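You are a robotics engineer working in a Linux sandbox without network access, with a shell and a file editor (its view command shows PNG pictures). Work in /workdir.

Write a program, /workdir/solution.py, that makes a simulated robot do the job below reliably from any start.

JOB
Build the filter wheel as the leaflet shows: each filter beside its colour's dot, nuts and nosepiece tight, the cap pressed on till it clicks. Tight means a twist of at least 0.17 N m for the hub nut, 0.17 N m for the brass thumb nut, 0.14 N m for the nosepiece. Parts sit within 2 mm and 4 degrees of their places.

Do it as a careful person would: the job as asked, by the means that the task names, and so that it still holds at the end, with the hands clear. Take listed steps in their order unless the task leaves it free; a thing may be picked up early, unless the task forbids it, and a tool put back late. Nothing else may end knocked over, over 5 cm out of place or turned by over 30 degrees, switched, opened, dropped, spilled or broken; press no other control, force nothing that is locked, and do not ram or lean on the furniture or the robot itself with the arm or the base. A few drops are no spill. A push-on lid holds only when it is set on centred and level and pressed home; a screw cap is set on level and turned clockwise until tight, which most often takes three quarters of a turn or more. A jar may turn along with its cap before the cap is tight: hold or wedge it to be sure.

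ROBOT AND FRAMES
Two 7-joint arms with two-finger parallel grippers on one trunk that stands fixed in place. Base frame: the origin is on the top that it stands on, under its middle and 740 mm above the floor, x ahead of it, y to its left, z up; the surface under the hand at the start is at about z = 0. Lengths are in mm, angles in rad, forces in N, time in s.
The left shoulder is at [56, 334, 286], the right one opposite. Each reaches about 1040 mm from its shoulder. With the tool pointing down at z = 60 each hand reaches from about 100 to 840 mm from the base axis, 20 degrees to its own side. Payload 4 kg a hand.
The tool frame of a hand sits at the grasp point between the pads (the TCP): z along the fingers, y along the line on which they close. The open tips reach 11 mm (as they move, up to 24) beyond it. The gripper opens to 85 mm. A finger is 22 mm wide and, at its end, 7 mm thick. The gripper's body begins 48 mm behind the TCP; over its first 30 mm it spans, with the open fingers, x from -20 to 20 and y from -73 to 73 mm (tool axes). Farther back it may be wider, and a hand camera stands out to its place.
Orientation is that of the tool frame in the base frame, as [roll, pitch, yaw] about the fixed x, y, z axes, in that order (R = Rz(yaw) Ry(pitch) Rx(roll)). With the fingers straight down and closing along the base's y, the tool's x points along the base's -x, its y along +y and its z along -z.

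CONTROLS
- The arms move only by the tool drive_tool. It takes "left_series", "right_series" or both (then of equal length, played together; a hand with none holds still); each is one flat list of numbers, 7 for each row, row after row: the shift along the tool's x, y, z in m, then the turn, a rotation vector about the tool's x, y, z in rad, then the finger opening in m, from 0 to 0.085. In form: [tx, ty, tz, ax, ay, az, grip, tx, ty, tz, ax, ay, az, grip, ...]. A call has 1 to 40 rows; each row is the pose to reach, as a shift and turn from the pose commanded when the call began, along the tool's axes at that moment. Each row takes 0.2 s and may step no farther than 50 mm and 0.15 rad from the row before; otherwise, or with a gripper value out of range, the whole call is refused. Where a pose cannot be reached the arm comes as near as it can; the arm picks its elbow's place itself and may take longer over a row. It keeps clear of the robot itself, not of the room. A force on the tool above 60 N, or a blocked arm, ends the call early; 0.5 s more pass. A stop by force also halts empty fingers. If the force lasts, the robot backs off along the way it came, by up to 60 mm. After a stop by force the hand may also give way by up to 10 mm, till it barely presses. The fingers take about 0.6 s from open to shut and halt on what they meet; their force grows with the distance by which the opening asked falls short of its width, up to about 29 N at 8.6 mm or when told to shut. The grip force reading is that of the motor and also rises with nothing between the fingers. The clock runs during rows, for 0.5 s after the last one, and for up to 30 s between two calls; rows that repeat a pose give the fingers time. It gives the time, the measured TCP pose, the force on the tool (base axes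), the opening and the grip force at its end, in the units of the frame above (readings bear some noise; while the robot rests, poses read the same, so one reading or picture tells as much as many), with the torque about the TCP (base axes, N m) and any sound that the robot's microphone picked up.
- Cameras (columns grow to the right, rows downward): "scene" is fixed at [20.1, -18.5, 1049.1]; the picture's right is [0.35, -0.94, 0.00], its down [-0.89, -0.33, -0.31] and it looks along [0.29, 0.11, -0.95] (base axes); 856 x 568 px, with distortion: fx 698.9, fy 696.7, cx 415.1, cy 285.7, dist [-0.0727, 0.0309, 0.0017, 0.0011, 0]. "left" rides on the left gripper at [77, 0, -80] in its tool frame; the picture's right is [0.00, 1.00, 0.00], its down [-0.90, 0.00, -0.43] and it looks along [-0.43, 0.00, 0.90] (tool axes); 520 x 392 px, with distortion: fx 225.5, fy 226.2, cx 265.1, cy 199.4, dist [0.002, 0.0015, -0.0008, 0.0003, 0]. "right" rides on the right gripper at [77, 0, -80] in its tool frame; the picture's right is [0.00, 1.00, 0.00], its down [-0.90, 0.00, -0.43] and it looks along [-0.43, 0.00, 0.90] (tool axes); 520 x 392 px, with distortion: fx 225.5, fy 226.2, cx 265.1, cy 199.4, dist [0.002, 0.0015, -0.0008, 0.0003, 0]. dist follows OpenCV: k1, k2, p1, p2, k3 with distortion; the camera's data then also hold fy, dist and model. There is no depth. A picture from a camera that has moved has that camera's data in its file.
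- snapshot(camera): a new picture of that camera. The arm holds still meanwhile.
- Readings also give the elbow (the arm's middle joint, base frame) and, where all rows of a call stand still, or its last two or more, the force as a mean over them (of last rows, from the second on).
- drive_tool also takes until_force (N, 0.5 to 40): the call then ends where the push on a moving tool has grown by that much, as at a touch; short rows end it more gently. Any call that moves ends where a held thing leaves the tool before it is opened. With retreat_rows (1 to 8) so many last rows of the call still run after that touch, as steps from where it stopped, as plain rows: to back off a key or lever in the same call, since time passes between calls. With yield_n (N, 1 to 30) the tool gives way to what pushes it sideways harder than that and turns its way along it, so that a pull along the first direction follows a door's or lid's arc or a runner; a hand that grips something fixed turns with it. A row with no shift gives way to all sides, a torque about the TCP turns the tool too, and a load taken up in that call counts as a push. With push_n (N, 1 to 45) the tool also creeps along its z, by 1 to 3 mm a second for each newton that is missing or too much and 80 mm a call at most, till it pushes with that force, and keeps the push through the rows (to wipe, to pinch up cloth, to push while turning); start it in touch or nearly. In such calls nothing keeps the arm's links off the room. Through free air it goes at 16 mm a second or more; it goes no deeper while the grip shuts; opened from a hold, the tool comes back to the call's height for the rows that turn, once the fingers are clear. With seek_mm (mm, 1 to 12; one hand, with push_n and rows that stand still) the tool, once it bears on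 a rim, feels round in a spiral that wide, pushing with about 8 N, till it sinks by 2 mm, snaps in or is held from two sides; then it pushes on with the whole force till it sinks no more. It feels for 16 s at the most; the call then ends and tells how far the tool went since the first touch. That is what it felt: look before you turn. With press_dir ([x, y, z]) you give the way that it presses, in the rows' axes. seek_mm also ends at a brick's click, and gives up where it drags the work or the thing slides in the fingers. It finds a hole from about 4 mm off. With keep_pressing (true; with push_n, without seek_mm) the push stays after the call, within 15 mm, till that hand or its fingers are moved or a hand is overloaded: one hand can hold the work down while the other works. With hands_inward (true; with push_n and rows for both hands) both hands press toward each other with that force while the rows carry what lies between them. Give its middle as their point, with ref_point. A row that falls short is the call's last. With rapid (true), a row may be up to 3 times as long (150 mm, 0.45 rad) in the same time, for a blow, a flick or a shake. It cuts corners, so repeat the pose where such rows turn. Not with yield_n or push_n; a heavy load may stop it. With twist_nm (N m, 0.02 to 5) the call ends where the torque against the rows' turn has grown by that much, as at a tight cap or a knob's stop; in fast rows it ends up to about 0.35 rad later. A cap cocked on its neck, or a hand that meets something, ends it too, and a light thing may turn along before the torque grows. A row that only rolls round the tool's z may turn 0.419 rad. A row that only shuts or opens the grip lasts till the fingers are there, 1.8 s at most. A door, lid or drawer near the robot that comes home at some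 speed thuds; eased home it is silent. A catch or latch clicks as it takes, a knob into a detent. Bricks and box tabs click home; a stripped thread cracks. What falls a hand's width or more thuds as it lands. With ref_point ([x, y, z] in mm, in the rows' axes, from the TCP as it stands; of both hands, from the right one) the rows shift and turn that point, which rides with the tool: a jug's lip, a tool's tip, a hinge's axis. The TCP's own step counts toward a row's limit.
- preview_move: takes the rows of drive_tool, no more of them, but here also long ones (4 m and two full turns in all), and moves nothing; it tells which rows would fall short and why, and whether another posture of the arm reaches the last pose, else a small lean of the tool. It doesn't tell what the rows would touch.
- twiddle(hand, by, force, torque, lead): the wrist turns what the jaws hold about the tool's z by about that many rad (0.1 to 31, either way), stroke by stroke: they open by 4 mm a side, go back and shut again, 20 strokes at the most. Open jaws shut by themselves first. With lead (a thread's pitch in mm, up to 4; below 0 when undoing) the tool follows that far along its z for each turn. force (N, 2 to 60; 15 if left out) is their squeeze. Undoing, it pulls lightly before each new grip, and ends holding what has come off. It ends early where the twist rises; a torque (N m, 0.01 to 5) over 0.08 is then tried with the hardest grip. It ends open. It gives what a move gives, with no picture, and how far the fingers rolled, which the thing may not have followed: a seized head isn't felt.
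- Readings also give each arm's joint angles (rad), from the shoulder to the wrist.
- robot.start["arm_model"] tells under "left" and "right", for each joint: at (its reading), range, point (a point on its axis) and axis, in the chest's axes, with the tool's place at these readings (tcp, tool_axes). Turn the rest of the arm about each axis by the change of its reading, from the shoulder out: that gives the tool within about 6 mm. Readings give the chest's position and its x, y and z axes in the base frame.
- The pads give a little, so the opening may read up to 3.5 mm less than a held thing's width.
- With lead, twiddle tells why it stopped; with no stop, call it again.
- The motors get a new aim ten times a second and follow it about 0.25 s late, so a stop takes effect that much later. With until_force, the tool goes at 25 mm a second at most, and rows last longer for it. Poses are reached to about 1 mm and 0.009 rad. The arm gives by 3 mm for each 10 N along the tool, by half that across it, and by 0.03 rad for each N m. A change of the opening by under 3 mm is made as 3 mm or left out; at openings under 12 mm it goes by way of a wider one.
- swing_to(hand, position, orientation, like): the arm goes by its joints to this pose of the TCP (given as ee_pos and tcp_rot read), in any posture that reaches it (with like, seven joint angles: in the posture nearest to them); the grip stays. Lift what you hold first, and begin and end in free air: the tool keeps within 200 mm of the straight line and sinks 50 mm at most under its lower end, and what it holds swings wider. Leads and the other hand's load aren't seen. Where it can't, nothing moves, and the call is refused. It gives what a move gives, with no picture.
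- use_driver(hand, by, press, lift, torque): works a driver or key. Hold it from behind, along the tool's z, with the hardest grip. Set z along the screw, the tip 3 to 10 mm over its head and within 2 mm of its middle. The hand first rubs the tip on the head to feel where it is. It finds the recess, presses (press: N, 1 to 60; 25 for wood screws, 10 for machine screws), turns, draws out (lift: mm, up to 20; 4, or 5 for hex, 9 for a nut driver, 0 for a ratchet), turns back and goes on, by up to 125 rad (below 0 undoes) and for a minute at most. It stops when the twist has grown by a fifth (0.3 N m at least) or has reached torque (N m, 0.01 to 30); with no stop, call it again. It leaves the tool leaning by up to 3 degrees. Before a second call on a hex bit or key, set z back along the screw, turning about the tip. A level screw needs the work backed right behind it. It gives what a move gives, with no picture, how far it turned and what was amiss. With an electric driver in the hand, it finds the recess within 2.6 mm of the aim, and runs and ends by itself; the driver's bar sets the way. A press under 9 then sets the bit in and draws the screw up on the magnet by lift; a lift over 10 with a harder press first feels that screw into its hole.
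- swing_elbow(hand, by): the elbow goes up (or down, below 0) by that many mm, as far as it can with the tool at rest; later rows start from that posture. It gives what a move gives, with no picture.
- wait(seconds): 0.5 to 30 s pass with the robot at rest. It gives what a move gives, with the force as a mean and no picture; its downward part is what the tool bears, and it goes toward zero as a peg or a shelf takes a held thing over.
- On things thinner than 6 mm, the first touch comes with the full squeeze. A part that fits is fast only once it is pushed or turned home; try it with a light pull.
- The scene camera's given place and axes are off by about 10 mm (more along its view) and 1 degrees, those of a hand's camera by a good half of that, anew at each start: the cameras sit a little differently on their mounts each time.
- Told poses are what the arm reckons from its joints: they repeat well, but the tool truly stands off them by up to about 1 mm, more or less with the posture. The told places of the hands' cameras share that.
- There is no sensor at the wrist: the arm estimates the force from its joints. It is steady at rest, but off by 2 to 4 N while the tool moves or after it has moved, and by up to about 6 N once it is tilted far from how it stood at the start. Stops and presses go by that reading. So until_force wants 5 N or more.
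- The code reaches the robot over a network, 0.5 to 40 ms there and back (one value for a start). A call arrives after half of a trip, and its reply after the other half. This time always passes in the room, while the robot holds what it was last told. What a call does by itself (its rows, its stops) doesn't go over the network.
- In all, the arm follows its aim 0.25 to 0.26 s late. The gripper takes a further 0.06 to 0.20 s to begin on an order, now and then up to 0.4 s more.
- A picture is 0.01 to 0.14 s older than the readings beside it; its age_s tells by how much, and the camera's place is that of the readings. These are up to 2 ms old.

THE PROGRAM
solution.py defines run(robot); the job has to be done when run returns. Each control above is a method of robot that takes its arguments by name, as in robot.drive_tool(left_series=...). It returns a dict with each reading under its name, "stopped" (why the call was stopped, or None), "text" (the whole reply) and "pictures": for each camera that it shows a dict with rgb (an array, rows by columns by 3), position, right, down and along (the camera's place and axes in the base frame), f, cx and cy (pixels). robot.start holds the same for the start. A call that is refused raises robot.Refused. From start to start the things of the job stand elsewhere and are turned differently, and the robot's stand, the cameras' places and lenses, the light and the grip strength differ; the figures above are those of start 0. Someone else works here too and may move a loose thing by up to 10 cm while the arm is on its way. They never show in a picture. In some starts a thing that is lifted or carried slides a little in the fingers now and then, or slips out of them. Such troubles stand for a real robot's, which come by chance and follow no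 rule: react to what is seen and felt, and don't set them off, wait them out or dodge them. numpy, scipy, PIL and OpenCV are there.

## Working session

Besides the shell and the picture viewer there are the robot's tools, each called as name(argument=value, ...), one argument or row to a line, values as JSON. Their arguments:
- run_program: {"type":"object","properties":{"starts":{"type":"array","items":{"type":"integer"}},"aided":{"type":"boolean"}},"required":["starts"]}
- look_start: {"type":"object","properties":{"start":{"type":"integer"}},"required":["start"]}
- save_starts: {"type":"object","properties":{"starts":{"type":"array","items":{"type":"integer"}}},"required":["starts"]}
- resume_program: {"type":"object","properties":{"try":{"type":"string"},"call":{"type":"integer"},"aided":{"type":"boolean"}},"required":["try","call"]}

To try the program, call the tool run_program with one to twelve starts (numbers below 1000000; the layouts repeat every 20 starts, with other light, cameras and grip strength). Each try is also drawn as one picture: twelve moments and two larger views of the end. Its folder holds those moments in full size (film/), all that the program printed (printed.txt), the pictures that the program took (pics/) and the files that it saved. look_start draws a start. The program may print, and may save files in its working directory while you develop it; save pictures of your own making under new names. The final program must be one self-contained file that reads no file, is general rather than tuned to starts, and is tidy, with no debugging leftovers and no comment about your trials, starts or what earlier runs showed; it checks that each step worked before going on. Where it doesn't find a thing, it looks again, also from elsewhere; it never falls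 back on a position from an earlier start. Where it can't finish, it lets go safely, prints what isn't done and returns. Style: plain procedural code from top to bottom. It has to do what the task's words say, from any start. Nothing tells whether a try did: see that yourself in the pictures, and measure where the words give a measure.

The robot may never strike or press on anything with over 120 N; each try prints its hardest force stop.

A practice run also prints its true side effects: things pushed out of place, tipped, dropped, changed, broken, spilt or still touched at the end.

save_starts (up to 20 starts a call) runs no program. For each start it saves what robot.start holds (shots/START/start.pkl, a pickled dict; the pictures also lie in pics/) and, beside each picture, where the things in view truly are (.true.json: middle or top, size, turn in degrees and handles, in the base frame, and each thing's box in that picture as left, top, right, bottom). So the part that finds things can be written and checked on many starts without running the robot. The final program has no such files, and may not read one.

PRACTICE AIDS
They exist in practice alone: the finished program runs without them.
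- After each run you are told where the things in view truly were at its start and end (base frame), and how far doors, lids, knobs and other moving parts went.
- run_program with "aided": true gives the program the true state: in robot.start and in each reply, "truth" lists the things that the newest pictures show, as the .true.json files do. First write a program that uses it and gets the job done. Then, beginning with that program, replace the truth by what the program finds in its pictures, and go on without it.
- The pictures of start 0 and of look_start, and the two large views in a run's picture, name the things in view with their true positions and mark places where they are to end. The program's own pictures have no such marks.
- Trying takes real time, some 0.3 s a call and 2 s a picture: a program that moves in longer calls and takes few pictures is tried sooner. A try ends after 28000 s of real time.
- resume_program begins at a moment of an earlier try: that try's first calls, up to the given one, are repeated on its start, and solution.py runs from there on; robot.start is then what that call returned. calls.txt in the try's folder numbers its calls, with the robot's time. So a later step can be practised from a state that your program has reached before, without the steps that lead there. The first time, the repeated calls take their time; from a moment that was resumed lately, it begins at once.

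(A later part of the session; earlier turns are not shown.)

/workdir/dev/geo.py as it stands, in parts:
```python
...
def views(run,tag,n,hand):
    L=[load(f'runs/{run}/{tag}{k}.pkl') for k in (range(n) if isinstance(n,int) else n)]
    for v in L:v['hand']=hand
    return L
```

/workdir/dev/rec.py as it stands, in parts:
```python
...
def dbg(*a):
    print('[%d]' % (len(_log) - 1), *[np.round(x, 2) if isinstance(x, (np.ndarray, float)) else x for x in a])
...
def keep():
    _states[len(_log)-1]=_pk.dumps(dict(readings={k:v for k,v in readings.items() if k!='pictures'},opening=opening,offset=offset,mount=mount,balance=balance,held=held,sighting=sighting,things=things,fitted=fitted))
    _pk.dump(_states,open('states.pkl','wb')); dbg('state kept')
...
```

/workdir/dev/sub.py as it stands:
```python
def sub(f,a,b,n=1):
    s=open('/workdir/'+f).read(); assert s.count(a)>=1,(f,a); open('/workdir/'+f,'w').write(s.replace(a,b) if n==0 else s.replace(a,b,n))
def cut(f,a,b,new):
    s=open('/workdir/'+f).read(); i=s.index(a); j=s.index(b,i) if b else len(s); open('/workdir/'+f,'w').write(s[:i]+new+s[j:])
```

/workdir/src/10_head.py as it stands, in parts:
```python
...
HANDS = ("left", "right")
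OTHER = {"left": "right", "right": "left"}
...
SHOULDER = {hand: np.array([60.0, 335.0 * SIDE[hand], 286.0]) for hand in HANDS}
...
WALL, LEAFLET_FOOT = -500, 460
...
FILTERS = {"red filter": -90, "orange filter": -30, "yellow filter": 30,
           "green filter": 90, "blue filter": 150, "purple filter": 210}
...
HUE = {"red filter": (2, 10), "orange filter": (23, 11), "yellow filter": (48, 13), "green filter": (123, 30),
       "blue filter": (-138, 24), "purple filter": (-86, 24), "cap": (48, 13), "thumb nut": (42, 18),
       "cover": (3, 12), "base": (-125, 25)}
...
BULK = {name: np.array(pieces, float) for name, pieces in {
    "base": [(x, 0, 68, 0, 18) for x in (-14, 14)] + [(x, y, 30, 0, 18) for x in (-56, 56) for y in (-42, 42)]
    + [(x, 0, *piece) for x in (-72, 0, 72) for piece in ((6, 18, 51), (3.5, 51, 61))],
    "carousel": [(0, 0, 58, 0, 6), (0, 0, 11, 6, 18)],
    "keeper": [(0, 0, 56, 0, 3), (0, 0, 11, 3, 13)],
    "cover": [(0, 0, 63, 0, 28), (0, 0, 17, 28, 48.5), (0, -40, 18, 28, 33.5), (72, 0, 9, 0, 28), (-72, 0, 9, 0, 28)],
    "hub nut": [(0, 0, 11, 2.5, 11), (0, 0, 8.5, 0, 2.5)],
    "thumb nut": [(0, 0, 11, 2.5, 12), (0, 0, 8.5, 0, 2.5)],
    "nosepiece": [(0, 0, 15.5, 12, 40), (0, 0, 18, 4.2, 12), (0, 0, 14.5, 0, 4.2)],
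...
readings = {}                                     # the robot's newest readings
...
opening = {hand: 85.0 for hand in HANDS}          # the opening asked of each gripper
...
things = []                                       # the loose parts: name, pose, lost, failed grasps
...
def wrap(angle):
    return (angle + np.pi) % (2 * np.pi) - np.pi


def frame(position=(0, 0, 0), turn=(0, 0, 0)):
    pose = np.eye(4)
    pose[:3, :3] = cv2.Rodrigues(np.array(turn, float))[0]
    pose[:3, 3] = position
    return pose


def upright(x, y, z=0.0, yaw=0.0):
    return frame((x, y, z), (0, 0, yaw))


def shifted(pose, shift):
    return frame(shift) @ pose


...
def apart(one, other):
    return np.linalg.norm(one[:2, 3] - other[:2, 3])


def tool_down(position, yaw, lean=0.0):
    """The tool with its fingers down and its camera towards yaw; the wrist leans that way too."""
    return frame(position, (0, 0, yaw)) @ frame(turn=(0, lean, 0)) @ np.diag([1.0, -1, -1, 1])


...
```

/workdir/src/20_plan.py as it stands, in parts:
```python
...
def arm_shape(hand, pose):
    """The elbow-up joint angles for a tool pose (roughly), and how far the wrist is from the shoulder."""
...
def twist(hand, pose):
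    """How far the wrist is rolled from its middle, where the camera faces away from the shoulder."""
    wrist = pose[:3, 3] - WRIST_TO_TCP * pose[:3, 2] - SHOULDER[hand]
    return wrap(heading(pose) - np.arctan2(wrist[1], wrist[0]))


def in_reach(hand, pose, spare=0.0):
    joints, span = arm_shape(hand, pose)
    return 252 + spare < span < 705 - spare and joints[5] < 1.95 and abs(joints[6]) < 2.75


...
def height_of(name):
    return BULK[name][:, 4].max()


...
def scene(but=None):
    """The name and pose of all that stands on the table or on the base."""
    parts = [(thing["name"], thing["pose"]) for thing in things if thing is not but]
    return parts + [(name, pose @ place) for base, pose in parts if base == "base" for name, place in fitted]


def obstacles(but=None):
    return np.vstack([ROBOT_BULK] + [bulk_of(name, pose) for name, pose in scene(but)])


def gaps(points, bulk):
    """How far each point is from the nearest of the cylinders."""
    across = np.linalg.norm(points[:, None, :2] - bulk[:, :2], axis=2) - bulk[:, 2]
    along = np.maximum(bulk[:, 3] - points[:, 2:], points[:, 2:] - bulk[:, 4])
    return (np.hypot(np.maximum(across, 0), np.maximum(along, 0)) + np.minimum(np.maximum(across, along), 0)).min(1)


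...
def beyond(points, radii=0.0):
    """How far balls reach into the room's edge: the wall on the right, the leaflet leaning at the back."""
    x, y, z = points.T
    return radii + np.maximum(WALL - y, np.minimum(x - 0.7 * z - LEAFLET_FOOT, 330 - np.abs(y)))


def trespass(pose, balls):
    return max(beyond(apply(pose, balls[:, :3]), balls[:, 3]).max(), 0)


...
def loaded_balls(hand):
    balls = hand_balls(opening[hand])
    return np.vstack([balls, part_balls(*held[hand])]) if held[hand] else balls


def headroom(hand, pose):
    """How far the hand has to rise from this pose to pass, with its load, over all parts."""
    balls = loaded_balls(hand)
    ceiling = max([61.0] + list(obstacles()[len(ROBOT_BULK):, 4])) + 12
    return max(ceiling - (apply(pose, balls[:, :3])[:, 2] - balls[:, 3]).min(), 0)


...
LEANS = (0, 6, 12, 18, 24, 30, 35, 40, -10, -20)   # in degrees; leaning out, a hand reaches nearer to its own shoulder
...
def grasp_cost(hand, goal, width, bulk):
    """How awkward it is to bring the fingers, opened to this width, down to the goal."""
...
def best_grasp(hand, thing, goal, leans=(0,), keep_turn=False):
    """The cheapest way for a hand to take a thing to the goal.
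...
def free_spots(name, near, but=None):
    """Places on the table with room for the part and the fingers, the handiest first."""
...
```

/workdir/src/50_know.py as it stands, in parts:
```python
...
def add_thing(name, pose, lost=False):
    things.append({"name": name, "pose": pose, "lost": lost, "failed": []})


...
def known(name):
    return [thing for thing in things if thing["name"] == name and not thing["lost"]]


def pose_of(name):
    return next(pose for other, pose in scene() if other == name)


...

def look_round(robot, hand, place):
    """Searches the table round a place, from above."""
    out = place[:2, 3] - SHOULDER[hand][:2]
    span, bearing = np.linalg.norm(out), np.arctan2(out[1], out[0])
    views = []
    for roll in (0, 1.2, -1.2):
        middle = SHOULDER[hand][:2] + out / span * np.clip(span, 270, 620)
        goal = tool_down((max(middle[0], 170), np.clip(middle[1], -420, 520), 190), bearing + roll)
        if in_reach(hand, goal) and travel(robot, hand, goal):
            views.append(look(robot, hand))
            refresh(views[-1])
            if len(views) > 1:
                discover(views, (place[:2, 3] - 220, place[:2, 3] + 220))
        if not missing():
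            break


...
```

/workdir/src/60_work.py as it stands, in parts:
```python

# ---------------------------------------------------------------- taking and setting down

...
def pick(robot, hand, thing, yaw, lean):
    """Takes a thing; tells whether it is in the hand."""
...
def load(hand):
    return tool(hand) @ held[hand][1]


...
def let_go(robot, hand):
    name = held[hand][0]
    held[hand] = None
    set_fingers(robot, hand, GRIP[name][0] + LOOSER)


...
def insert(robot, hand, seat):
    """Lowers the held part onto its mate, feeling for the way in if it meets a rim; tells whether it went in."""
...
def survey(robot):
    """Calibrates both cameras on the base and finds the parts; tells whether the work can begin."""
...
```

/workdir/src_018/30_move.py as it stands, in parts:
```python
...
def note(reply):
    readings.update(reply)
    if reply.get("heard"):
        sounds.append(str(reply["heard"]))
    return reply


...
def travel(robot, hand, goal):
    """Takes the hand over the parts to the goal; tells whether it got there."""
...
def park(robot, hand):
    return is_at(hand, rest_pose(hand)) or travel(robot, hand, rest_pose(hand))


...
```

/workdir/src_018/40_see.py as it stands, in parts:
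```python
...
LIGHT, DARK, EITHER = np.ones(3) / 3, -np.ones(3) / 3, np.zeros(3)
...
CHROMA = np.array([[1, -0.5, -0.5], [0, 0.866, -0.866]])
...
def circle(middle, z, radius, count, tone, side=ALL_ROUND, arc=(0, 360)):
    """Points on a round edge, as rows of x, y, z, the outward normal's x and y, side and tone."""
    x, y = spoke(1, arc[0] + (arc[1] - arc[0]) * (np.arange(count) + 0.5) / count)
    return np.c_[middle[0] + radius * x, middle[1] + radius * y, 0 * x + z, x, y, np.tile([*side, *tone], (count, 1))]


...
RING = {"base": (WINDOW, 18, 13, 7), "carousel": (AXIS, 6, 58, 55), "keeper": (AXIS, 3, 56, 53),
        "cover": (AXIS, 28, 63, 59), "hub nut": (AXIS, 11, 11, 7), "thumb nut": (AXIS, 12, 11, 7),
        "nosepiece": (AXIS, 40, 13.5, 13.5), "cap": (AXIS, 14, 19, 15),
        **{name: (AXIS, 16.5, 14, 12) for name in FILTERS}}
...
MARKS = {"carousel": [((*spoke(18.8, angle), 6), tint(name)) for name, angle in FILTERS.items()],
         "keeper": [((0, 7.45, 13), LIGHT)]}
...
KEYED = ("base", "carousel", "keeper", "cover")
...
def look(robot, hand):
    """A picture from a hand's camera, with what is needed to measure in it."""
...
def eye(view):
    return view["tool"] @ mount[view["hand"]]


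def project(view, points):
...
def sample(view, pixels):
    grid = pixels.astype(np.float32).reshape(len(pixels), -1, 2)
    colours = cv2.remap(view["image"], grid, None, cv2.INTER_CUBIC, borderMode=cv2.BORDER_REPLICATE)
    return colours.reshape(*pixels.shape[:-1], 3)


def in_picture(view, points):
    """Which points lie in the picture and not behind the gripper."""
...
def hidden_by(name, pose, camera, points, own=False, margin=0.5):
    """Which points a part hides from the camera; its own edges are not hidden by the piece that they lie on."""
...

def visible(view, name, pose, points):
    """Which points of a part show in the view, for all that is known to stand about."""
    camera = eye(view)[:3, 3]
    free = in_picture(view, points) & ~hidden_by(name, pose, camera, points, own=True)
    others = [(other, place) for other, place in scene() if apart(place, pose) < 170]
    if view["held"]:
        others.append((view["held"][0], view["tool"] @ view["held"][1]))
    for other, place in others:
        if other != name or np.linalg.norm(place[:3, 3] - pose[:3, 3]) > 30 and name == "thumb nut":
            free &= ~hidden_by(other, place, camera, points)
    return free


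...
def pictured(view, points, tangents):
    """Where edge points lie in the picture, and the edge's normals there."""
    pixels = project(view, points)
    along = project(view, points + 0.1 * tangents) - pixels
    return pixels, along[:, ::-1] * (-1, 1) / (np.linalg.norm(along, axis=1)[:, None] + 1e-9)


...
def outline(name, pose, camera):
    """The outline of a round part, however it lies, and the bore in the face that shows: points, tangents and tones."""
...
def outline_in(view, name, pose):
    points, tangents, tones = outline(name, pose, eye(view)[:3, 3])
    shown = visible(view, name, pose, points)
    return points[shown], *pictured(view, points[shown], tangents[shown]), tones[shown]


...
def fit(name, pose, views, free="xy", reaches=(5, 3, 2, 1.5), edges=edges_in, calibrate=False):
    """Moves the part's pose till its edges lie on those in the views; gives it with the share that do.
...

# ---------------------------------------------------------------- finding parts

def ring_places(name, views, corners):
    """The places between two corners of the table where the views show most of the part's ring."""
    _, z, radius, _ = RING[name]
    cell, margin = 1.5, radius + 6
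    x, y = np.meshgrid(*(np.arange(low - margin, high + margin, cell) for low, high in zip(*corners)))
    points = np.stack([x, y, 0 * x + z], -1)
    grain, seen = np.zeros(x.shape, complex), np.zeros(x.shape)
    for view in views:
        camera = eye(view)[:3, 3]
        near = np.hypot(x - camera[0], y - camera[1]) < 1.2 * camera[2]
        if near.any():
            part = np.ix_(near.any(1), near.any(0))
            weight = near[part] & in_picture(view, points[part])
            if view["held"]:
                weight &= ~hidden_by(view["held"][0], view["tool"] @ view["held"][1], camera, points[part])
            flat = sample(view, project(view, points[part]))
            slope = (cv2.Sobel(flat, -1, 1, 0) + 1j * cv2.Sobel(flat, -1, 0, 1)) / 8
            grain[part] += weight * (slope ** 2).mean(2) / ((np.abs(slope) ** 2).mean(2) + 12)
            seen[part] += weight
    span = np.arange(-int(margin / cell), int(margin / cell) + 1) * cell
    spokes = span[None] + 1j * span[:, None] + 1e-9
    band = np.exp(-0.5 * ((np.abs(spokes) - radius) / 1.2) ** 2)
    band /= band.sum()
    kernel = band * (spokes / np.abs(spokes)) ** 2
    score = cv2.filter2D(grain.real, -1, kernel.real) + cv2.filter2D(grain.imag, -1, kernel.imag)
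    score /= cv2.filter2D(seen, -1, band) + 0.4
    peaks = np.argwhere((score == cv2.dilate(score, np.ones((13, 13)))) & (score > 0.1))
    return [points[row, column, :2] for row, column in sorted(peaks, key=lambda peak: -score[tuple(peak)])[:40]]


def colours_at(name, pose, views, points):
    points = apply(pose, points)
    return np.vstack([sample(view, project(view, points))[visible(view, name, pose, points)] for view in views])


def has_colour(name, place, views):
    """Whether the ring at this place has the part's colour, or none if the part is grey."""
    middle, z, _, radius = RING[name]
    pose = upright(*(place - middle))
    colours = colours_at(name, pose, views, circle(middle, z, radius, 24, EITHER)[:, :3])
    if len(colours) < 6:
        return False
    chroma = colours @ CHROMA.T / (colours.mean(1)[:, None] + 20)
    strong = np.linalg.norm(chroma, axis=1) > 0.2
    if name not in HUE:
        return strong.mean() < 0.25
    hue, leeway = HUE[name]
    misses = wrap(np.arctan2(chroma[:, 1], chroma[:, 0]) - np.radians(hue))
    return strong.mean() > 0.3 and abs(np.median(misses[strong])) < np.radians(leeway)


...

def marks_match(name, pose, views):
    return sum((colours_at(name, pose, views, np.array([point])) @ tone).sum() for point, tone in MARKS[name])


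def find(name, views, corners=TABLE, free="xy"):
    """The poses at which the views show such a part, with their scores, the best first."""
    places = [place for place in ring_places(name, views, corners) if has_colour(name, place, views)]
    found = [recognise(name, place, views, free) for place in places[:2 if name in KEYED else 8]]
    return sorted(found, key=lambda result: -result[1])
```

View /workdir/v/a.png

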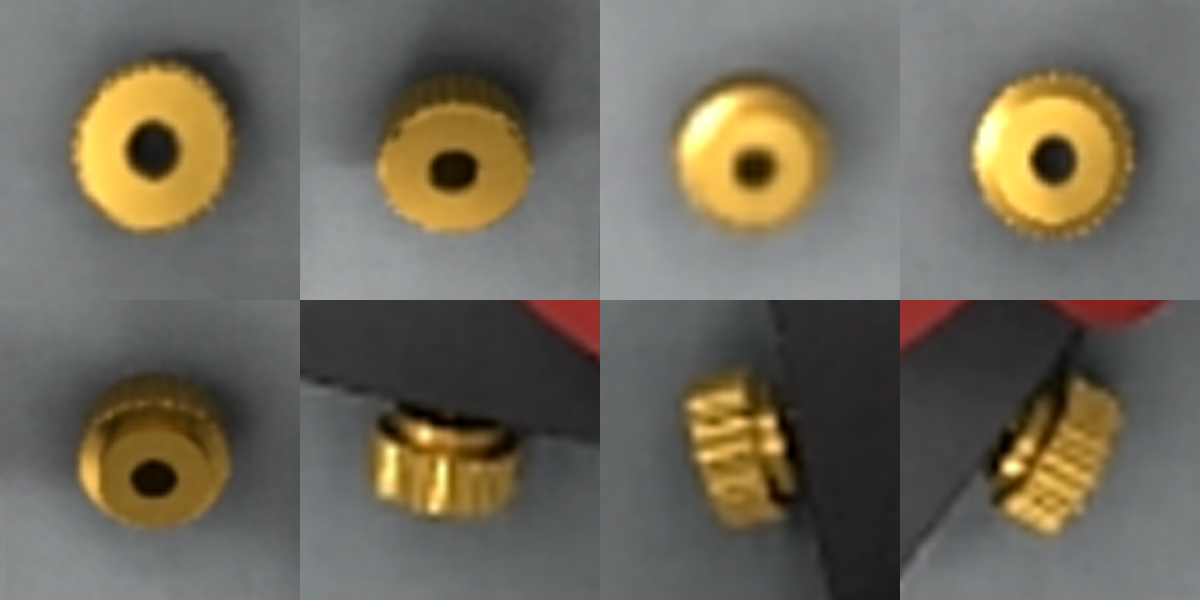

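```bash
cd /workdir; cat > dev/ed.py <<'E'
exec(open('/workdir/dev/sub.py').read())
H='src/10_head.py';P='src/20_plan.py';S='src/40_see.py';K='src/50_know.py';W='src/60_work.py';M='src/30_move.py'
sub(H,'''"hub nut": [(0, 0, 11, 2.5, 11), (0, 0, 8.5, 0, 2.5)],
    "thumb nut": [(0, 0, 11, 2.5, 12), (0, 0, 8.5, 0, 2.5)],''','''"hub nut": [(0, 0, 11, 3.5, 11), (0, 0, 8, 0, 3.5)],
    "thumb nut": [(0, 0, 11, 4, 12), (0, 0, 8, 0, 4)],''')
cut(S,'def visible(view','# ------','''def in_sight(view, name, pose, points):
    """Which points round a part are hidden neither by the gripper nor by the other parts."""
    free = in_picture(view, points)
    others = [(other, place) for other, place in scene() if apart(place, pose) < 170]
    if view["held"]:
        others.append((view["held"][0], view["tool"] @ view["held"][1]))
    for other, place in others:
        if other != name or np.linalg.norm(place[:3, 3] - pose[:3, 3]) > 30 and name == "thumb nut":
            free &= ~hidden_by(other, place, eye(view)[:3, 3], points)
    return free


def visible(view, name, pose, points):
    """Which points on a part show in the view."""
    return in_sight(view, name, pose, points) & ~hidden_by(name, pose, eye(view)[:3, 3], points, own=True)


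''')
sub(S,'''    shown = visible(view, name, pose, points)
    return points[shown], *pictured(view, points[shown], tangents[shown]), tones[shown]''','''    shown = in_sight(view, name, pose, points)
    return points[shown], *pictured(view, points[shown], tangents[shown]), tones[shown]''')
sub(S,'''# ---------------------------------------------------------------- finding parts

''','''# ---------------------------------------------------------------- finding parts that stand on the table

def grain_of(image):
    """An image's edges as complex numbers: the size tells how clear they are, half the angle which way they face."""
    slope = (cv2.Sobel(image, -1, 1, 0) + 1j * cv2.Sobel(image, -1, 0, 1)) / 8
    return (slope ** 2).mean(2) / ((np.abs(slope) ** 2).mean(2) + 12)


''')
sub(S,'''            flat = sample(view, project(view, points[part]))
            slope = (cv2.Sobel(flat, -1, 1, 0) + 1j * cv2.Sobel(flat, -1, 0, 1)) / 8
            grain[part] += weight * (slope ** 2).mean(2) / ((np.abs(slope) ** 2).mean(2) + 12)
''','''            grain[part] += weight * grain_of(sample(view, project(view, points[part])))
''')
cut(S,'def has_colour','def marks_match','''def hues(name, colours):
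    """Which colours are strong ones, and how far their hues are off the part's, as a share of its leeway."""
    chroma = colours @ CHROMA.T / (colours.mean(-1)[..., None] + 20)
    hue, leeway = np.radians(HUE.get(name, (0, 180)))
    return np.linalg.norm(chroma, axis=-1) > 0.2, wrap(np.arctan2(chroma[..., 1], chroma[..., 0]) - hue) / leeway


def has_colour(name, place, views):
    """Whether the ring at this place has the part's colour, or none if the part is grey."""
    middle, z, _, radius = RING[name]
    strong, misses = hues(name, colours_at(name, upright(*(place - middle)), views, circle(middle, z, radius, 24, EITHER)[:, :3]))
    if len(strong) < 6:
        return False
    return strong.mean() > 0.3 and abs(np.median(misses[strong])) < 1 if name in HUE else strong.mean() < 0.25


def recognise(name, ring, views, free):
    """The part's pose if its ring lies over this frame, and the share of its edges that the views bear out."""
    turns = np.radians(np.arange(0, 60 if name in MARKS else 360, 10)) if name in KEYED else [0]
    poses = [ring @ upright(0, 0, 0, turn) @ np.linalg.inv(upright(*RING[name][0])) for turn in turns]
    reaches = (7, 3, 1.5) if name in KEYED else (3, 2, 1.5)
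    pose, share = max((fit(name, pose, views, free, reaches) for pose in poses), key=lambda result: result[1])
    if name in MARKS:
        poses = [pose @ upright(0, 0, 0, turn) for turn in np.arange(6) * np.pi / 3]
        pose = max(poses, key=lambda pose: marks_match(name, pose, views))
        pose, share = fit(name, pose, views, free, (2, 1.5))
    return pose, share


''')
sub(S,'recognise(name, place, views, free) for place','recognise(name, upright(*place), views, free) for place')
open('/workdir/src/45_fallen.py','w').write('''

# ---------------------------------------------------------------- finding parts however they lie

def attitudes(name):
    """The ways in which a part may lie about its middle; the large ones can only tilt."""
    count, least = (650, 0.75) if name in KEYED else (44, -1)
    return [frame(turn=np.arccos(up) * np.array([np.cos(2.4 * k), np.sin(2.4 * k), 0])) @ frame((0, 0, -height_of(name) / 2))
            for k, up in enumerate(np.linspace(1, -1, count)) if up >= least]


def middle_of(name, pose):
    return pose[:3, 3] + pose[:3, 2] * height_of(name) / 2


def resting(name, middles):
    """Which places a part's middle can have: it stands out over the table or the other parts, but does not float."""
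    radius, half = BULK[name][0, 2], height_of(name) / 2
    tops, bulk = middles + (0, 0, min(radius, half)), obstacles()
    room = np.minimum(gaps(tops, bulk[bulk[:, 2] > 4]), tops[:, 2])
    return (room > 2) & (room < min(radius, half) + np.hypot(radius, half) + 2) & (beyond(middles) < 90)


def clues(name, view):
    """A view's edges, smeared a little, and where it has the part's colour (for a grey part: any edges)."""
    grain = grain_of(view["image"])
    strong, misses = hues(name, view["image"])
    like = strong & (np.abs(misses) < 1.3) if name in HUE else 2 * np.abs(grain) * ~strong
    size = int(np.ceil(2 * view["lens"]["f"] * BULK[name][0, 2] / eye(view)[2, 3]))
    smeared = cv2.GaussianBlur(grain.real, (0, 0), 1.3) + 1j * cv2.GaussianBlur(grain.imag, (0, 0), 1.3)
    return smeared, cv2.blur(like.astype(float), (size, size)) > 0.2


def lookup(image, pixels):
    columns, rows = np.moveaxis(np.clip(np.rint(pixels), 0, np.array(image.shape[::-1]) - 1).astype(int), -1, 0)
    return image[rows, columns]


def rough_poses(name, views, maps, middles):
    """For each attitude, the place among these middles where the part's outline lies best on edges, with its score."""
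    middles = middles[resting(name, middles)]
    if not len(middles):
        return []
    tops = middles + (0, 0, min(BULK[name][0, 2], height_of(name) / 2))
    shown = np.array([in_sight(view, name, frame(middles[0]), tops) for view in views])
    pixels = np.array([project(view, middles) for view in views])
    like = np.array([lookup(likeness, spots) for (_, likeness), spots in zip(maps, pixels)])
    likely = ((shown & like).sum(0) >= 2) & (like | ~shown).all(0)
    if not likely.any():
        return []
    middles, shown, pixels = middles[likely], shown[:, likely], pixels[:, likely]
    centre, results = middles.mean(0), []
    for attitude in attitudes(name):
        scores = np.zeros(len(middles))
        for view, (grain, _), weights, spots in zip(views, maps, shown, pixels):
            rim, across = pictured(view, *outline(name, shifted(attitude, centre), eye(view)[:3, 3])[:2])
            along = lookup(grain, spots[:, None] + rim - project(view, centre)) * (across @ (1, -1j)) ** 2
            scores += weights * along.real.mean(1)
        scores /= shown.sum(0) + 1
        results.append((shifted(attitude, middles[scores.argmax()]), scores.max()))
    return results


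def weigh(name, pose, views):
    """Fits a part's outline; gives its pose, the share of the outline that is borne out, and by how many points that wins."""
    pose, share = fit(name, pose, views, "xyzab", (4, 3, 2, 1.5), outline_in)
    count = sum(len(outline_in(view, name, pose)[0]) for view in views)
    return pose, share, (share - 0.35) * count


def find_lying(name, views, place, radius):
    """The poses, in any attitude, at which the views show such a part within the radius of a place, the best first."""
    maps = [clues(name, view) for view in views]
    step = 4 if radius > 20 else 3
    block = np.mgrid[-5:5, -5:5, :100 // step].reshape(3, -1).T * step + (*place[:2], 5)
    corners = np.arange(-(radius // 40), radius // 40 + 1) * 40
    rough = [result for x in corners for y in corners for result in rough_poses(name, views, maps, block + (x, y, 0))]
    poses = []
    for pose, _ in sorted(rough, key=lambda result: -result[1]):
        near = sum(np.linalg.norm(middle_of(name, pose) - middle_of(name, other)) < 12 for other in poses)
        if near < 8 and len(poses) < 32:
            poses.append(pose)
    flip = frame((0, 0, height_of(name)), (np.pi, 0, 0))
    found = [weigh(name, pose, views) for pose in poses]
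    found.sort(key=lambda result: -result[2])
    found += [weigh(name, pose @ flip, views) for pose, _, _ in found[:3] if name not in KEYED]
    found = [result for result in found if resting(name, middle_of(name, result[0])[None])[0]]
    return sorted(found, key=lambda result: -result[2])
''')
cut(K,'def look_round',None,'''def handier(place):
    """The hand that has the place more comfortably in reach."""
    return min(HANDS, key=lambda hand: abs(np.linalg.norm(place[:2] - SHOULDER[hand][:2]) - 430))


def look_round(robot, place, height):
    """Pictures of a place from three sides."""
    hand = handier(place)
    park(robot, OTHER[hand])
    opening[hand], views = 85.0, []
    out = place[:2] - SHOULDER[hand][:2]
    span, bearing = np.linalg.norm(out), np.arctan2(out[1], out[0])
    middle = SHOULDER[hand][:2] + out / span * np.clip(span, 270, 620)
    for roll in (-1.7, 0, 1.7):
        goal = tool_down((max(middle[0], 170), middle[1], height), bearing + roll)
        goal = shifted(goal, (0, 0, headroom(hand, goal)))
        for _ in range(10):
            if trespass(goal, loaded_balls(hand)) > 5:
                goal = shifted(goal, (-15, 0, 0) if goal[1, 3] > WALL + 120 else (0, 15, 0))
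        if in_reach(hand, goal) and travel(robot, hand, goal):
            views.append(look(robot, hand))
    return views


def search(robot, name):
    return False
''')
E
python3 dev/ed.py
cat > dev/throw.py <<'E'
# development only: tosses the small parts and takes pictures of how they lie
TN={'base':'drive base','carousel':'filter carousel','keeper':'black keeper plate','cover':'red wheel cover','thumb nut':'brass thumb nut','cap':'yellow dust cap'}
def true_of(robot,name,near):
    T=[t for t in note(robot.wait(seconds=0.5)).get('truth') or [] if t['name']==TN.get(name,name)]
    T=[t for t in T if not any(np.hypot(*(np.array(t['centre'][:2])-p[:2,3]))<4 for n,p in scene() if n==name)]
    return min(T,key=lambda t:np.hypot(*(np.array(t['centre'][:2])-near[:2]))) if T else None
def run(robot):
    note(robot.start)
    rng=np.random.default_rng(int(abs(readings['left_ee_pos'][0]*1000+readings['right_ee_pos'][1]*77+robot.start['pictures']['scene']['rgb'].sum()))%2**31)
    survey(robot)
    names=['thumb nut','hub nut','cap','nosepiece',*rng.permutation(list(FILTERS))[:3],'thumb nut','hub nut']
    for name in map(str,names):
        if not known(name): continue
        thing=known(name)[0]
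        spots=free_spots(name,pose_of('base'),thing);spot=spots[rng.integers(25)]
        cost,hand,lean,take,give=min(best_grasp(h,thing,spot,(30,24,12,0)[:1+k]) for h in HANDS for k in (rng.integers(2)*3,))
        if not np.isfinite(cost): cost,hand,lean,take,give=min(best_grasp(h,thing,spot,LEANS) for h in HANDS)
        if not np.isfinite(cost): continue
        park(robot,OTHER[hand])
        try:
            if not pick(robot,hand,thing,take,lean): continue
            out=spot[:2,3]-SHOULDER[hand][:2];b=np.arctan2(out[1],out[0])
            G=[tool_down((*spot[:2,3],rng.uniform(60,110)),b+y,-0.96) for y in np.radians(np.arange(-90,91,15))]
            g=min(G,key=lambda g:grasp_cost(hand,g,40,obstacles()))
            dbg('TOSS',name,hand,grasp_cost(hand,g,40,obstacles()),twist(hand,g),arm_shape(hand,g)[1],travel(robot,hand,g),np.array(readings[hand+'_joint angles']))
        except Slipped: pass
        place=load(hand)[:3,3];let_go(robot,hand);park(robot,hand)
        t=true_of(robot,name,place)
        if t is None: dbg('NOT SEEN',name);continue
        keep();a=len(_log)
        look_round(robot,place,190);b=len(_log)
        look_round(robot,np.array(t['centre'])+(*rng.normal(0,1.5,2),0),80)
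        dbg('TOSSED',repr((name,a,b,len(_log),place.round(1).tolist(),t['centre'],t['tilt'])))
        c=t['centre']
        if t['tilt']<3 and c[2]<height_of(name)/2+2: add_thing(name,upright(c[0],c[1]));things.insert(0,things.pop())
        else: add_thing(name,upright(c[0],c[1],max(c[2]-height_of(name)/2,0)),lost=True)
def refresh(view): pass
E
./mk.sh src/[1-6]*.py dev/throw.py dev/rec.py
```

```text
ok 1542 lines
```

run_program(
  starts=[76,77,78,79,80,81,82,83],
  aided=true,
)

```text
start 76: the program ran to its end; ended at 503 s after 240 calls; force stops 0; side effects: none; picture: runs/021_start76/film.png
truly, at the start (base frame, mm): drive base middle [245.0, 9.0, 31.0], turned 164.0 degrees; filter carousel middle [454.0, 194.0, 9.0], turned -87.0 degrees; red filter middle [242.0, 218.0, 8.0], turned -100.0 degrees; orange filter middle [294.0, 188.0, 8.0], turned 72.0 degrees; yellow filter middle [379.0, 352.0, 8.0], turned 61.0 degrees; green filter middle [234.0, 144.0, 8.0], turned 35.0 degrees; blue filter middle [242.0, 271.0, 8.0], turned 173.0 degrees; purple filter middle [360.0, 205.0, 8.0], turned -73.0 degrees; black keeper plate middle [269.0, -175.0, 7.0], turned -84.0 degrees; red wheel cover middle [460.0, -21.0, 24.0], turned 81.0 degrees; hub nut middle [162.0, -249.0, 6.0], turned -117.0 degrees; brass thumb nut middle [364.0, -197.0, 6.0], turned 109.0 degrees; brass thumb nut middle [286.0, -367.0, 6.0], turned 22.0 degrees; nosepiece middle [498.0, 315.0, 20.0], turned 133.0 degrees; yellow dust cap middle [402.0, -309.0, 7.0], turned -34.0 degrees; filter wheel leaflet middle [649.0, 67.0, 133.0], turned -89.0 degrees
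truly, at the end (base frame, mm): 
cpu 37.7

start 77: the program ran to its end; ended at 595 s after 289 calls; force stops 0; side effects: none; picture: runs/021_start77/film.png
truly, at the start (base frame, mm): drive base middle [378.0, -53.0, 31.0], turned -54.0 degrees; filter carousel middle [408.0, 143.0, 9.0], turned -73.0 degrees; red filter middle [197.0, 188.0, 8.0], turned -83.0 degrees; orange filter middle [221.0, -49.0, 8.0], turned 0.0 degrees; yellow filter middle [410.0, 258.0, 8.0], turned 98.0 degrees; green filter middle [192.0, 129.0, 8.0], turned 39.0 degrees; blue filter middle [273.0, 343.0, 8.0], turned 150.0 degrees; purple filter middle [291.0, 185.0, 8.0], turned -115.0 degrees; black keeper plate middle [115.0, -23.0, 7.0], turned -179.0 degrees; red wheel cover middle [398.0, -263.0, 24.0], turned -94.0 degrees; hub nut middle [252.0, -386.0, 6.0], turned 79.0 degrees; brass thumb nut middle [295.0, -243.0, 6.0], turned -75.0 degrees; brass thumb nut middle [299.0, -431.0, 6.0], turned -79.0 degrees; nosepiece middle [497.0, 290.0, 20.0], turned 58.0 degrees; yellow dust cap middle [492.0, -393.0, 7.0], turned 9.0 degrees; filter wheel leaflet middle [609.0, -50.0, 133.0], turned -90.0 degrees
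truly, at the end (base frame, mm): 
cpu 38.0

start 78: the program ran to its end; ended at 424 s after 226 calls; force stops 0; side effects: pressed on the robot itself with the arm or base; picture: runs/021_start78/film.png
truly, at the start (base frame, mm): drive base middle [336.0, -9.0, 31.0], turned 171.0 degrees; filter carousel middle [419.0, 201.0, 9.0], turned -119.0 degrees; red filter middle [270.0, 282.0, 8.0], turned 135.0 degrees; orange filter middle [201.0, 70.0, 8.0], turned -75.0 degrees; yellow filter middle [452.0, 356.0, 8.0], turned 50.0 degrees; green filter middle [114.0, 52.0, 8.0], turned -76.0 degrees; blue filter middle [176.0, 321.0, 8.0], turned -78.0 degrees; purple filter middle [240.0, 158.0, 8.0], turned -103.0 degrees; black keeper plate middle [196.0, -190.0, 7.0], turned 18.0 degrees; red wheel cover middle [419.0, -231.0, 24.0], turned -89.0 degrees; hub nut middle [307.0, -228.0, 6.0], turned -105.0 degrees; brass thumb nut middle [311.0, -289.0, 6.0], turned 115.0 degrees; brass thumb nut middle [334.0, -398.0, 6.0], turned 125.0 degrees; nosepiece middle [356.0, 426.0, 20.0], turned -113.0 degrees; yellow dust cap middle [414.0, -452.0, 7.0], turned 27.0 degrees; filter wheel leaflet middle [609.0, 0.0, 133.0], turned -90.0 degrees
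truly, at the end (base frame, mm): drive base middle [336.0, -9.0, 31.0], turned 171.0 degrees; filter carousel middle [419.0, 201.0, 9.0], turned -119.0 degrees; red filter middle [270.0, 282.0, 8.0], turned 135.0 degrees; orange filter middle [201.0, 70.0, 8.0], turned -75.0 degrees; yellow filter middle [452.0, 356.0, 8.0], turned 50.0 degrees; green filter middle [114.0, 52.0, 8.0], turned -76.0 degrees; blue filter middle [176.0, 321.0, 8.0], turned -78.0 degrees; purple filter middle [240.0, 158.0, 8.0], turned -103.0 degrees; black keeper plate middle [196.0, -190.0, 7.0], turned 18.0 degrees; red wheel cover middle [419.0, -231.0, 24.0], turned -89.0 degrees; hub nut middle [132.0, 8.0, 6.0], turned 88.0 degrees; brass thumb nut middle [340.0, -179.0, 6.0], turned 106.0 degrees; brass thumb nut middle [404.0, -278.0, 34.0], turned -173.0 degrees; nosepiece middle [240.0, -92.0, 17.0], turned 159.0 degrees; yellow dust cap middle [312.0, -148.0, 7.0], turned 78.0 degrees; filter wheel leaflet middle [609.0, 0.0, 133.0], turned -90.0 degrees
cpu 38.0

start 79: the program ran to its end; ended at 621 s after 301 calls; force stops 0; side effects: none; picture: runs/021_start79/film.png
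truly, at the start (base frame, mm): drive base middle [307.0, 57.0, 31.0], turned 23.0 degrees; filter carousel middle [471.0, 246.0, 9.0], turned -74.0 degrees; red filter middle [153.0, 214.0, 8.0], turned 179.0 degrees; orange filter middle [335.0, 202.0, 8.0], turned -146.0 degrees; yellow filter middle [477.0, 355.0, 8.0], turned 79.0 degrees; green filter middle [231.0, 208.0, 8.0], turned -54.0 degrees; blue filter middle [345.0, 373.0, 8.0], turned 122.0 degrees; purple filter middle [319.0, 258.0, 8.0], turned -131.0 degrees; black keeper plate middle [201.0, -143.0, 7.0], turned 105.0 degrees; red wheel cover middle [433.0, -144.0, 24.0], turned -91.0 degrees; hub nut middle [237.0, -333.0, 6.0], turned -124.0 degrees; brass thumb nut middle [338.0, -292.0, 6.0], turned -68.0 degrees; brass thumb nut middle [312.0, -343.0, 6.0], turned -104.0 degrees; nosepiece middle [383.0, 436.0, 20.0], turned 14.0 degrees; yellow dust cap middle [488.0, -341.0, 7.0], turned 48.0 degrees; filter wheel leaflet middle [659.0, 50.0, 133.0], turned -90.0 degrees
truly, at the end (base frame, mm): drive base middle [307.0, 57.0, 31.0], turned 23.0 degrees; filter carousel middle [471.0, 246.0, 9.0], turned -74.0 degrees; red filter middle [374.0, -29.0, 8.0], turned -137.0 degrees; orange filter middle [364.0, 188.0, 8.0], turned -173.0 degrees; yellow filter middle [477.0, 355.0, 8.0], turned 79.0 degrees; green filter middle [231.0, 208.0, 8.0], turned -54.0 degrees; blue filter middle [300.0, 198.0, 8.0], turned 40.0 degrees; purple filter middle [319.0, 258.0, 8.0], turned -131.0 degrees; black keeper plate middle [201.0, -143.0, 7.0], turned 105.0 degrees; red wheel cover middle [433.0, -144.0, 24.0], turned -91.0 degrees; hub nut middle [331.0, -187.0, 6.0], turned -67.0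 degrees; brass thumb nut middle [194.0, 177.0, 11.0], turned -11.0 degrees; brass thumb nut middle [408.0, 162.0, 6.0], turned 13.0 degrees; nosepiece middle [330.0, -102.0, 17.0], turned -170.0 degrees; yellow dust cap middle [202.0, -34.0, 7.0], turned -157.0 degrees
cpu 37.3

start 80: the program ran to its end; ended at 689 s after 319 calls; force stops 0; side effects: none; picture: runs/021_start80/film.png
truly, at the start (base frame, mm): drive base middle [413.0, 75.0, 31.0], turned 7.0 degrees; filter carousel middle [448.0, 281.0, 9.0], turned -66.0 degrees; red filter middle [105.0, 217.0, 8.0], turned 18.0 degrees; orange filter middle [331.0, 207.0, 8.0], turned 76.0 degrees; yellow filter middle [300.0, 408.0, 8.0], turned -97.0 degrees; green filter middle [216.0, 222.0, 8.0], turned -153.0 degrees; blue filter middle [233.0, 335.0, 8.0], turned 31.0 degrees; purple filter middle [301.0, 276.0, 8.0], turned 107.0 degrees; black keeper plate middle [228.0, -321.0, 7.0], turned 101.0 degrees; red wheel cover middle [455.0, -143.0, 24.0], turned -87.0 degrees; brass thumb nut middle [317.0, -145.0, 6.0], turned -57.0 degrees; brass thumb nut middle [360.0, -242.0, 6.0], turned 9.0 degrees; nosepiece middle [403.0, 454.0, 20.0], turned 169.0 degrees; yellow dust cap middle [348.0, -317.0, 7.0], turned -149.0 degrees; filter wheel leaflet middle [652.0, 76.0, 133.0], turned -88.0 degrees
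truly, at the end (base frame, mm): drive base middle [413.0, 75.0, 31.0], turned 7.0 degrees; filter carousel middle [448.0, 281.0, 9.0], turned -66.0 degrees; red filter middle [105.0, 217.0, 8.0], turned 18.0 degrees; orange filter middle [331.0, 207.0, 8.0], turned 76.0 degrees; yellow filter middle [290.0, -70.0, 8.0], turned 162.0 degrees; green filter middle [216.0, 222.0, 8.0], turned -153.0 degrees; blue filter middle [225.0, -17.0, 14.0], turned -20.0 degrees; purple filter middle [285.0, 27.0, 8.0], turned 136.0 degrees; black keeper plate middle [228.0, -321.0, 7.0], turned 101.0 degrees; red wheel cover middle [455.0, -143.0, 24.0], turned -87.0 degrees; hub nut middle [371.0, 153.0, 6.0], turned -36.0 degrees; brass thumb nut middle [288.0, 199.0, 6.0], turned 26.0 degrees; brass thumb nut middle [360.0, -242.0, 6.0], turned 9.0 degrees; nosepiece middle [375.0, -84.0, 20.0], turned 120.0 degrees; yellow dust cap middle [404.0, -278.0, 7.0], turned -112.0 degrees; filter wheel leaflet middle [652.0, 76.0, 133.0], turned -88.0 degrees
cpu 38.8

start 81: the program ran to its end; ended at 518 s after 247 calls; force stops 0; side effects: none; picture: runs/021_start81/film.png
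truly, at the start (base frame, mm): drive base middle [402.0, -40.0, 31.0], turned -76.0 degrees; filter carousel middle [443.0, 160.0, 9.0], turned 90.0 degrees; red filter middle [259.0, 152.0, 8.0], turned -121.0 degrees; orange filter middle [317.0, 110.0, 8.0], turned -12.0 degrees; yellow filter middle [293.0, 257.0, 8.0], turned 158.0 degrees; green filter middle [226.0, -70.0, 8.0], turned -137.0 degrees; blue filter middle [145.0, 115.0, 8.0], turned 26.0 degrees; purple filter middle [348.0, 245.0, 8.0], turned 128.0 degrees; black keeper plate middle [190.0, -223.0, 7.0], turned 165.0 degrees; red wheel cover middle [446.0, -249.0, 24.0], turned -91.0 degrees; hub nut middle [214.0, -408.0, 6.0], turned 58.0 degrees; brass thumb nut middle [290.0, -360.0, 6.0], turned -101.0 degrees; brass thumb nut middle [343.0, -385.0, 6.0], turned -82.0 degrees; nosepiece middle [394.0, 310.0, 20.0], turned 77.0 degrees; yellow dust cap middle [359.0, -504.0, 7.0], turned -143.0 degrees; filter wheel leaflet middle [650.0, -38.0, 133.0], turned -88.0 degrees
truly, at the end (base frame, mm): drive base middle [402.0, -40.0, 31.0], turned -76.0 degrees; filter carousel middle [443.0, 160.0, 9.0], turned 90.0 degrees; red filter middle [196.0, -36.0, 8.0], turned 157.0 degrees; orange filter middle [300.0, -128.0, 8.0], turned -75.0 degrees; yellow filter middle [293.0, 257.0, 8.0], turned 158.0 degrees; green filter middle [226.0, -70.0, 8.0], turned -137.0 degrees; blue filter middle [145.0, 115.0, 8.0], turned 26.0 degrees; purple filter middle [348.0, 245.0, 8.0], turned 128.0 degrees; black keeper plate middle [190.0, -223.0, 7.0], turned 165.0 degrees; red wheel cover middle [446.0, -249.0, 24.0], turned -91.0 degrees; hub nut middle [382.0, 95.0, 11.0], turned 145.0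 degrees; brass thumb nut middle [265.0, 32.0, 6.0], turned 37.0 degrees; nosepiece middle [312.0, -162.0, 17.0], turned 27.0 degrees; yellow dust cap middle [457.0, -343.0, 7.0], turned -83.0 degrees; filter wheel leaflet middle [650.0, -38.0, 133.0], turned -88.0 degrees
cpu 37.6

start 82: the program ran to its end; ended at 681 s after 323 calls; force stops 0; side effects: none; picture: runs/021_start82/film.png
truly, at the start (base frame, mm): drive base middle [410.0, 36.0, 31.0], turned 3.0 degrees; filter carousel middle [429.0, 207.0, 9.0], turned -6.0 degrees; red filter middle [120.0, 139.0, 8.0], turned -117.0 degrees; orange filter middle [162.0, 1.0, 8.0], turned -85.0 degrees; yellow filter middle [182.0, 225.0, 8.0], turned -5.0 degrees; green filter middle [219.0, 142.0, 8.0], turned -83.0 degrees; blue filter middle [264.0, 261.0, 8.0], turned -154.0 degrees; purple filter middle [334.0, 174.0, 8.0], turned -92.0 degrees; black keeper plate middle [205.0, -180.0, 7.0], turned 43.0 degrees; red wheel cover middle [404.0, -190.0, 24.0], turned -99.0 degrees; hub nut middle [320.0, -353.0, 6.0], turned -109.0 degrees; brass thumb nut middle [178.0, -290.0, 6.0], turned 73.0 degrees; brass thumb nut middle [228.0, -470.0, 6.0], turned -98.0 degrees; nosepiece middle [407.0, 377.0, 20.0], turned 150.0 degrees; yellow dust cap middle [502.0, -352.0, 7.0], turned 71.0 degrees; filter wheel leaflet middle [609.0, 0.0, 133.0], turned -90.0 degrees
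truly, at the end (base frame, mm): 
cpu 39.0

start 83: the program ran to its end; ended at 622 s after 302 calls; force stops 0; side effects: none; picture: runs/021_start83/film.png
truly, at the start (base frame, mm): drive base middle [358.0, 30.0, 31.0], turned -91.0 degrees; filter carousel middle [426.0, 301.0, 9.0], turned 168.0 degrees; red filter middle [93.0, 225.0, 8.0], turned -58.0 degrees; orange filter middle [280.0, 170.0, 8.0], turned 168.0 degrees; yellow filter middle [322.0, 260.0, 8.0], turned 49.0 degrees; green filter middle [206.0, 76.0, 8.0], turned 116.0 degrees; blue filter middle [254.0, 329.0, 8.0], turned 43.0 degrees; purple filter middle [192.0, 146.0, 8.0], turned -164.0 degrees; black keeper plate middle [162.0, -97.0, 7.0], turned -131.0 degrees; red wheel cover middle [407.0, -152.0, 24.0], turned -88.0 degrees; hub nut middle [349.0, -315.0, 6.0], turned -63.0 degrees; brass thumb nut middle [298.0, -192.0, 6.0], turned -24.0 degrees; brass thumb nut middle [222.0, -349.0, 6.0], turned -49.0 degrees; nosepiece middle [286.0, 384.0, 20.0], turned -10.0 degrees; yellow dust cap middle [416.0, -287.0, 7.0], turned 60.0 degrees; filter wheel leaflet middle [609.0, 50.0, 133.0], turned -90.0 degrees
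truly, at the end (base frame, mm): 
cpu 39.9
```

```bash
cd /workdir; grep -h "TOSSED\|NOT SEEN" runs/021*/debug.txt | sed -E "s/.*TOSSED \('([a-z ]+)'.*\], \[.*, (.*)\], (.*)\)/\1 z\2 t\3;/" | tr '\n' ' '; echo; grep -h "TOSS " runs/021*/debug.txt | grep -c True; grep -h "TOSS " runs/021*/debug.txt | grep False; grep -h "reach\|limit\|REFUSED" runs/021*/debug.txt | cut -c1-220 | head -20
```

```text
thumb nut z6.0 t0; hub nut z6.0 t0; cap z7.0 t180; nosepiece z20.0 t0; [183] NOT SEEN blue filter [199] NOT SEEN green filter [215] NOT SEEN orange filter [227] NOT SEEN thumb nut [240] NOT SEEN hub nut thumb nut z6.0 t180; hub nut z6.0 t0; nosepiece z17.0 t94; orange filter z8.0 t0; blue filter z8.0 t0; purple filter z14.0 t66; thumb nut z6.0 t0; [289] NOT SEEN hub nut thumb nut z34.0 t0; hub nut z6.0 t180; cap z7.0 t0; nosepiece z17.0 t94; thumb nut z6.0 t180; thumb nut z6.0 t180; hub nut z6.0 t180; cap z7.0 t180; nosepiece z17.0 t94; blue filter z8.0 t0; red filter z8.0 t0; orange filter z8.0 t0; thumb nut z11.0 t90; thumb nut z6.0 t0; hub nut z6.0 t0; cap z7.0 t0; nosepiece z20.0 t0; yellow filter z8.0 t0; blue filter z14.0 t90; purple filter z8.0 t0; hub nut z6.0 t0; thumb nut z6.0 t0; hub nut z11.0 t90; cap z7.0 t180; nosepiece z17.0 t94; orange filter z8.0 t0; red filter z8.0 t0; thumb nut z6.0 t0; hub nut z6.0 t0; cap z7.0 t180; nosepiece z17.0 t94; yellow filter z8.0 t0; red filter z8.0 t0; green filter z8.0 t0; thumb nut z6.0 t180; [323] NOT SEEN hub nut thumb nut z6.0 t0; hub nut z6.0 t0; cap z7.0 t180; nosepiece z17.0 t94; red filter z26.0 t180; green filter z8.0 t0; purple filter z8.0 t0; [286] NOT SEEN thumb nut [302] NOT SEEN hub nut 
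41
[179] TOSS blue filter left 1.9 1.86 301.69 False [-0.37  0.35 -1.04  2.53  1.03  0.39 -1.12]
[83] TOSS hub nut right 2.09 1.99 271.84 False [-0.74  0.33 -0.96  2.53  0.63  0.34 -0.1 ]
[148] TOSS orange filter right 2.71 2.28 298.38 False [-3.06 -0.71 -2.96  2.28 -0.83  1.08  3.06]
[182] TOSS blue filter left 1.35 -1.52 268.64 False [-0.7   0.79 -1.5   2.52  1.42  0.71 -1.  ]
[249] TOSS thumb nut right 1.25 1.5 274.21 False [-1.98 -1.23 -1.88  2.35 -1.59  2.05  3.06]
[49] TOSS thumb nut right 2.01 1.93 284.38 False [-1.03  0.77 -0.86  2.47  0.07 -0.06  1.28]
[196] TOSS thumb nut right 1.91 1.89 294.03 False [-0.65  0.61 -1.31  2.53  1.32  0.53 -0.93]
[86] TOSS hub nut right 1.83 1.84 309.4 False [-0.75  0.79 -1.5   2.52  1.31  0.78 -0.95]
[182] TOSS blue filter left 2.79 -2.31 292.61 False [-0.68  0.45 -1.22  2.53  0.94  0.38 -0.37]
[249] TOSS orange filter left 1.82 -1.85 304.77 False [-2.07 -0.91 -1.5   2.53 -1.45  1.36  2.31]
[115] TOSS cap right 1.32 1.57 253.74 False [-0.64  0.63 -0.61  2.42 -0.25 -0.01  1.37]
[116] TOSS cap right 1.96 -1.92 286.88 False [-0.59  0.34 -0.52  2.53  0.14 -0.06  0.32]
[181] TOSS yellow filter left 2.05 -1.95 280.96 False [-0.38  0.65 -1.51  2.52  1.07  0.75 -0.85]
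[50] TOSS thumb nut right 1.92 1.84 311.3 False [-0.52  1.07 -0.87  2.4   0.6  -0.13  1.02]
[147] TOSS nosepiece left 2.23 -1.99 275.27 False [-0.72  0.18 -0.89  2.53  0.33  0.3  -0.1 ]
[182] TOSS red filter right 2.1 1.98 273.06 False [ 0.14  1.09 -1.52  2.52  1.91  1.32 -1.95]
[217] TOSS green filter left 2.02 -1.96 277.05 False [ 0.56  0.26 -0.4   2.53 -0.26  0.1   0.69]
[281] TOSS thumb nut right 2.07 1.95 283.15 False [-0.11  0.87 -1.5   2.53  1.62  1.03 -1.83]
[298] TOSS hub nut left 1.93 -1.85 306.12 False [-0.43  0.95 -1.51  2.52  1.7   1.13 -1.89]
   #52 drive_tool t=124.1 right hand out of reach, approached as far as the arm can: row 2 (row 2: joint 4, 6 at its end (1 is at the shoulder); short by 19.0 mm and 0.035 rad)
   #54 drive_tool t=139.5 right hand out of reach, approached as far as the arm can: row 1 (row 1: joint 4, 6 at its end (1 is at the shoulder); short by 20.0 mm and 0.052 rad)
   #177 drive_tool t=382.6 left hand out of reach, approached as far as the arm can: row 16 (row 16: joint 4 at its end (1 is at the shoulder); short by 7.0 mm and 0.105 rad)
   #178 drive_tool t=384.2 left hand out of reach, approached as far as the arm can: row 3 (row 3: joint 4 at its end (1 is at the shoulder); short by 7.0 mm and 0.105 rad)
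   #54 drive_tool t=132.6 right hand out of reach, approached as far as the arm can: row 17 (row 17: joint 1 at its end (1 is at the shoulder); short by 6.0 mm and 0.0 rad)
   #81 drive_tool t=189.6 right hand out of reach, approached as far as the arm can: row 16 (row 16: joint 4 at its end (1 is at the shoulder); short by 7.0 mm and 0.07 rad)
   #82 drive_tool t=190.7 right hand out of reach, approached as far as the arm can: row 2 (row 2: joint 4 at its end (1 is at the shoulder); short by 4.0 mm and 0.035 rad)
   #145 drive_tool t=307.7 right hand out of reach, approached as far as the arm can: row 23 (row 23: joint 1, 7 at its end (1 is at the shoulder); short by 4.0 mm and 0.035 rad)
   REFUSED swing_to it found no way there; nothing moved
   #147 drive_tool t=308.5 right hand out of reach, approached as far as the arm can: row 1 (row 1: joint 1, 7 at its end (1 is at the shoulder); short by 20.0 mm and 0.052 rad)
   REFUSED swing_to it found no way there; nothing moved
   #179 drive_tool t=372.1 left hand out of reach, approached as far as the arm can: row 14 (row 14: joint 4 at its end (1 is at the shoulder); short by 14.0 mm and 0.087 rad)
   #181 drive_tool t=374.9 left hand out of reach, approached as far as the arm can: row 3 (row 3: joint 4 at its end (1 is at the shoulder); short by 14.0 mm and 0.087 rad)
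   REFUSED swing_to it found no way there; nothing moved
   #246 drive_tool t=507.0 right hand out of reach, approached as far as the arm can: row 29 (row 29: joint 6, 7 at its end (1 is at the shoulder); short by 3.0 mm and 0.035 rad)
   REFUSED swing_to it found no way there; nothing moved
   #248 drive_tool t=507.8 right hand out of reach, approached as far as the arm can: row 1 (row 1: joint 6, 7 at its end (1 is at the shoulder); short by 9.0 mm and 0.017 rad)
   REFUSED swing_to it found no way there; nothing moved
   #157 drive_tool t=330.3 left hand out of reach, approached as far as the arm can: row 6 (row 6: the arm would meet the robot's body; short by 0.0 mm and 0.07 rad) | hardest press of base, trunk or arm so far: 59 N | s
   REFUSED swing_to it found no way there; nothing moved
```

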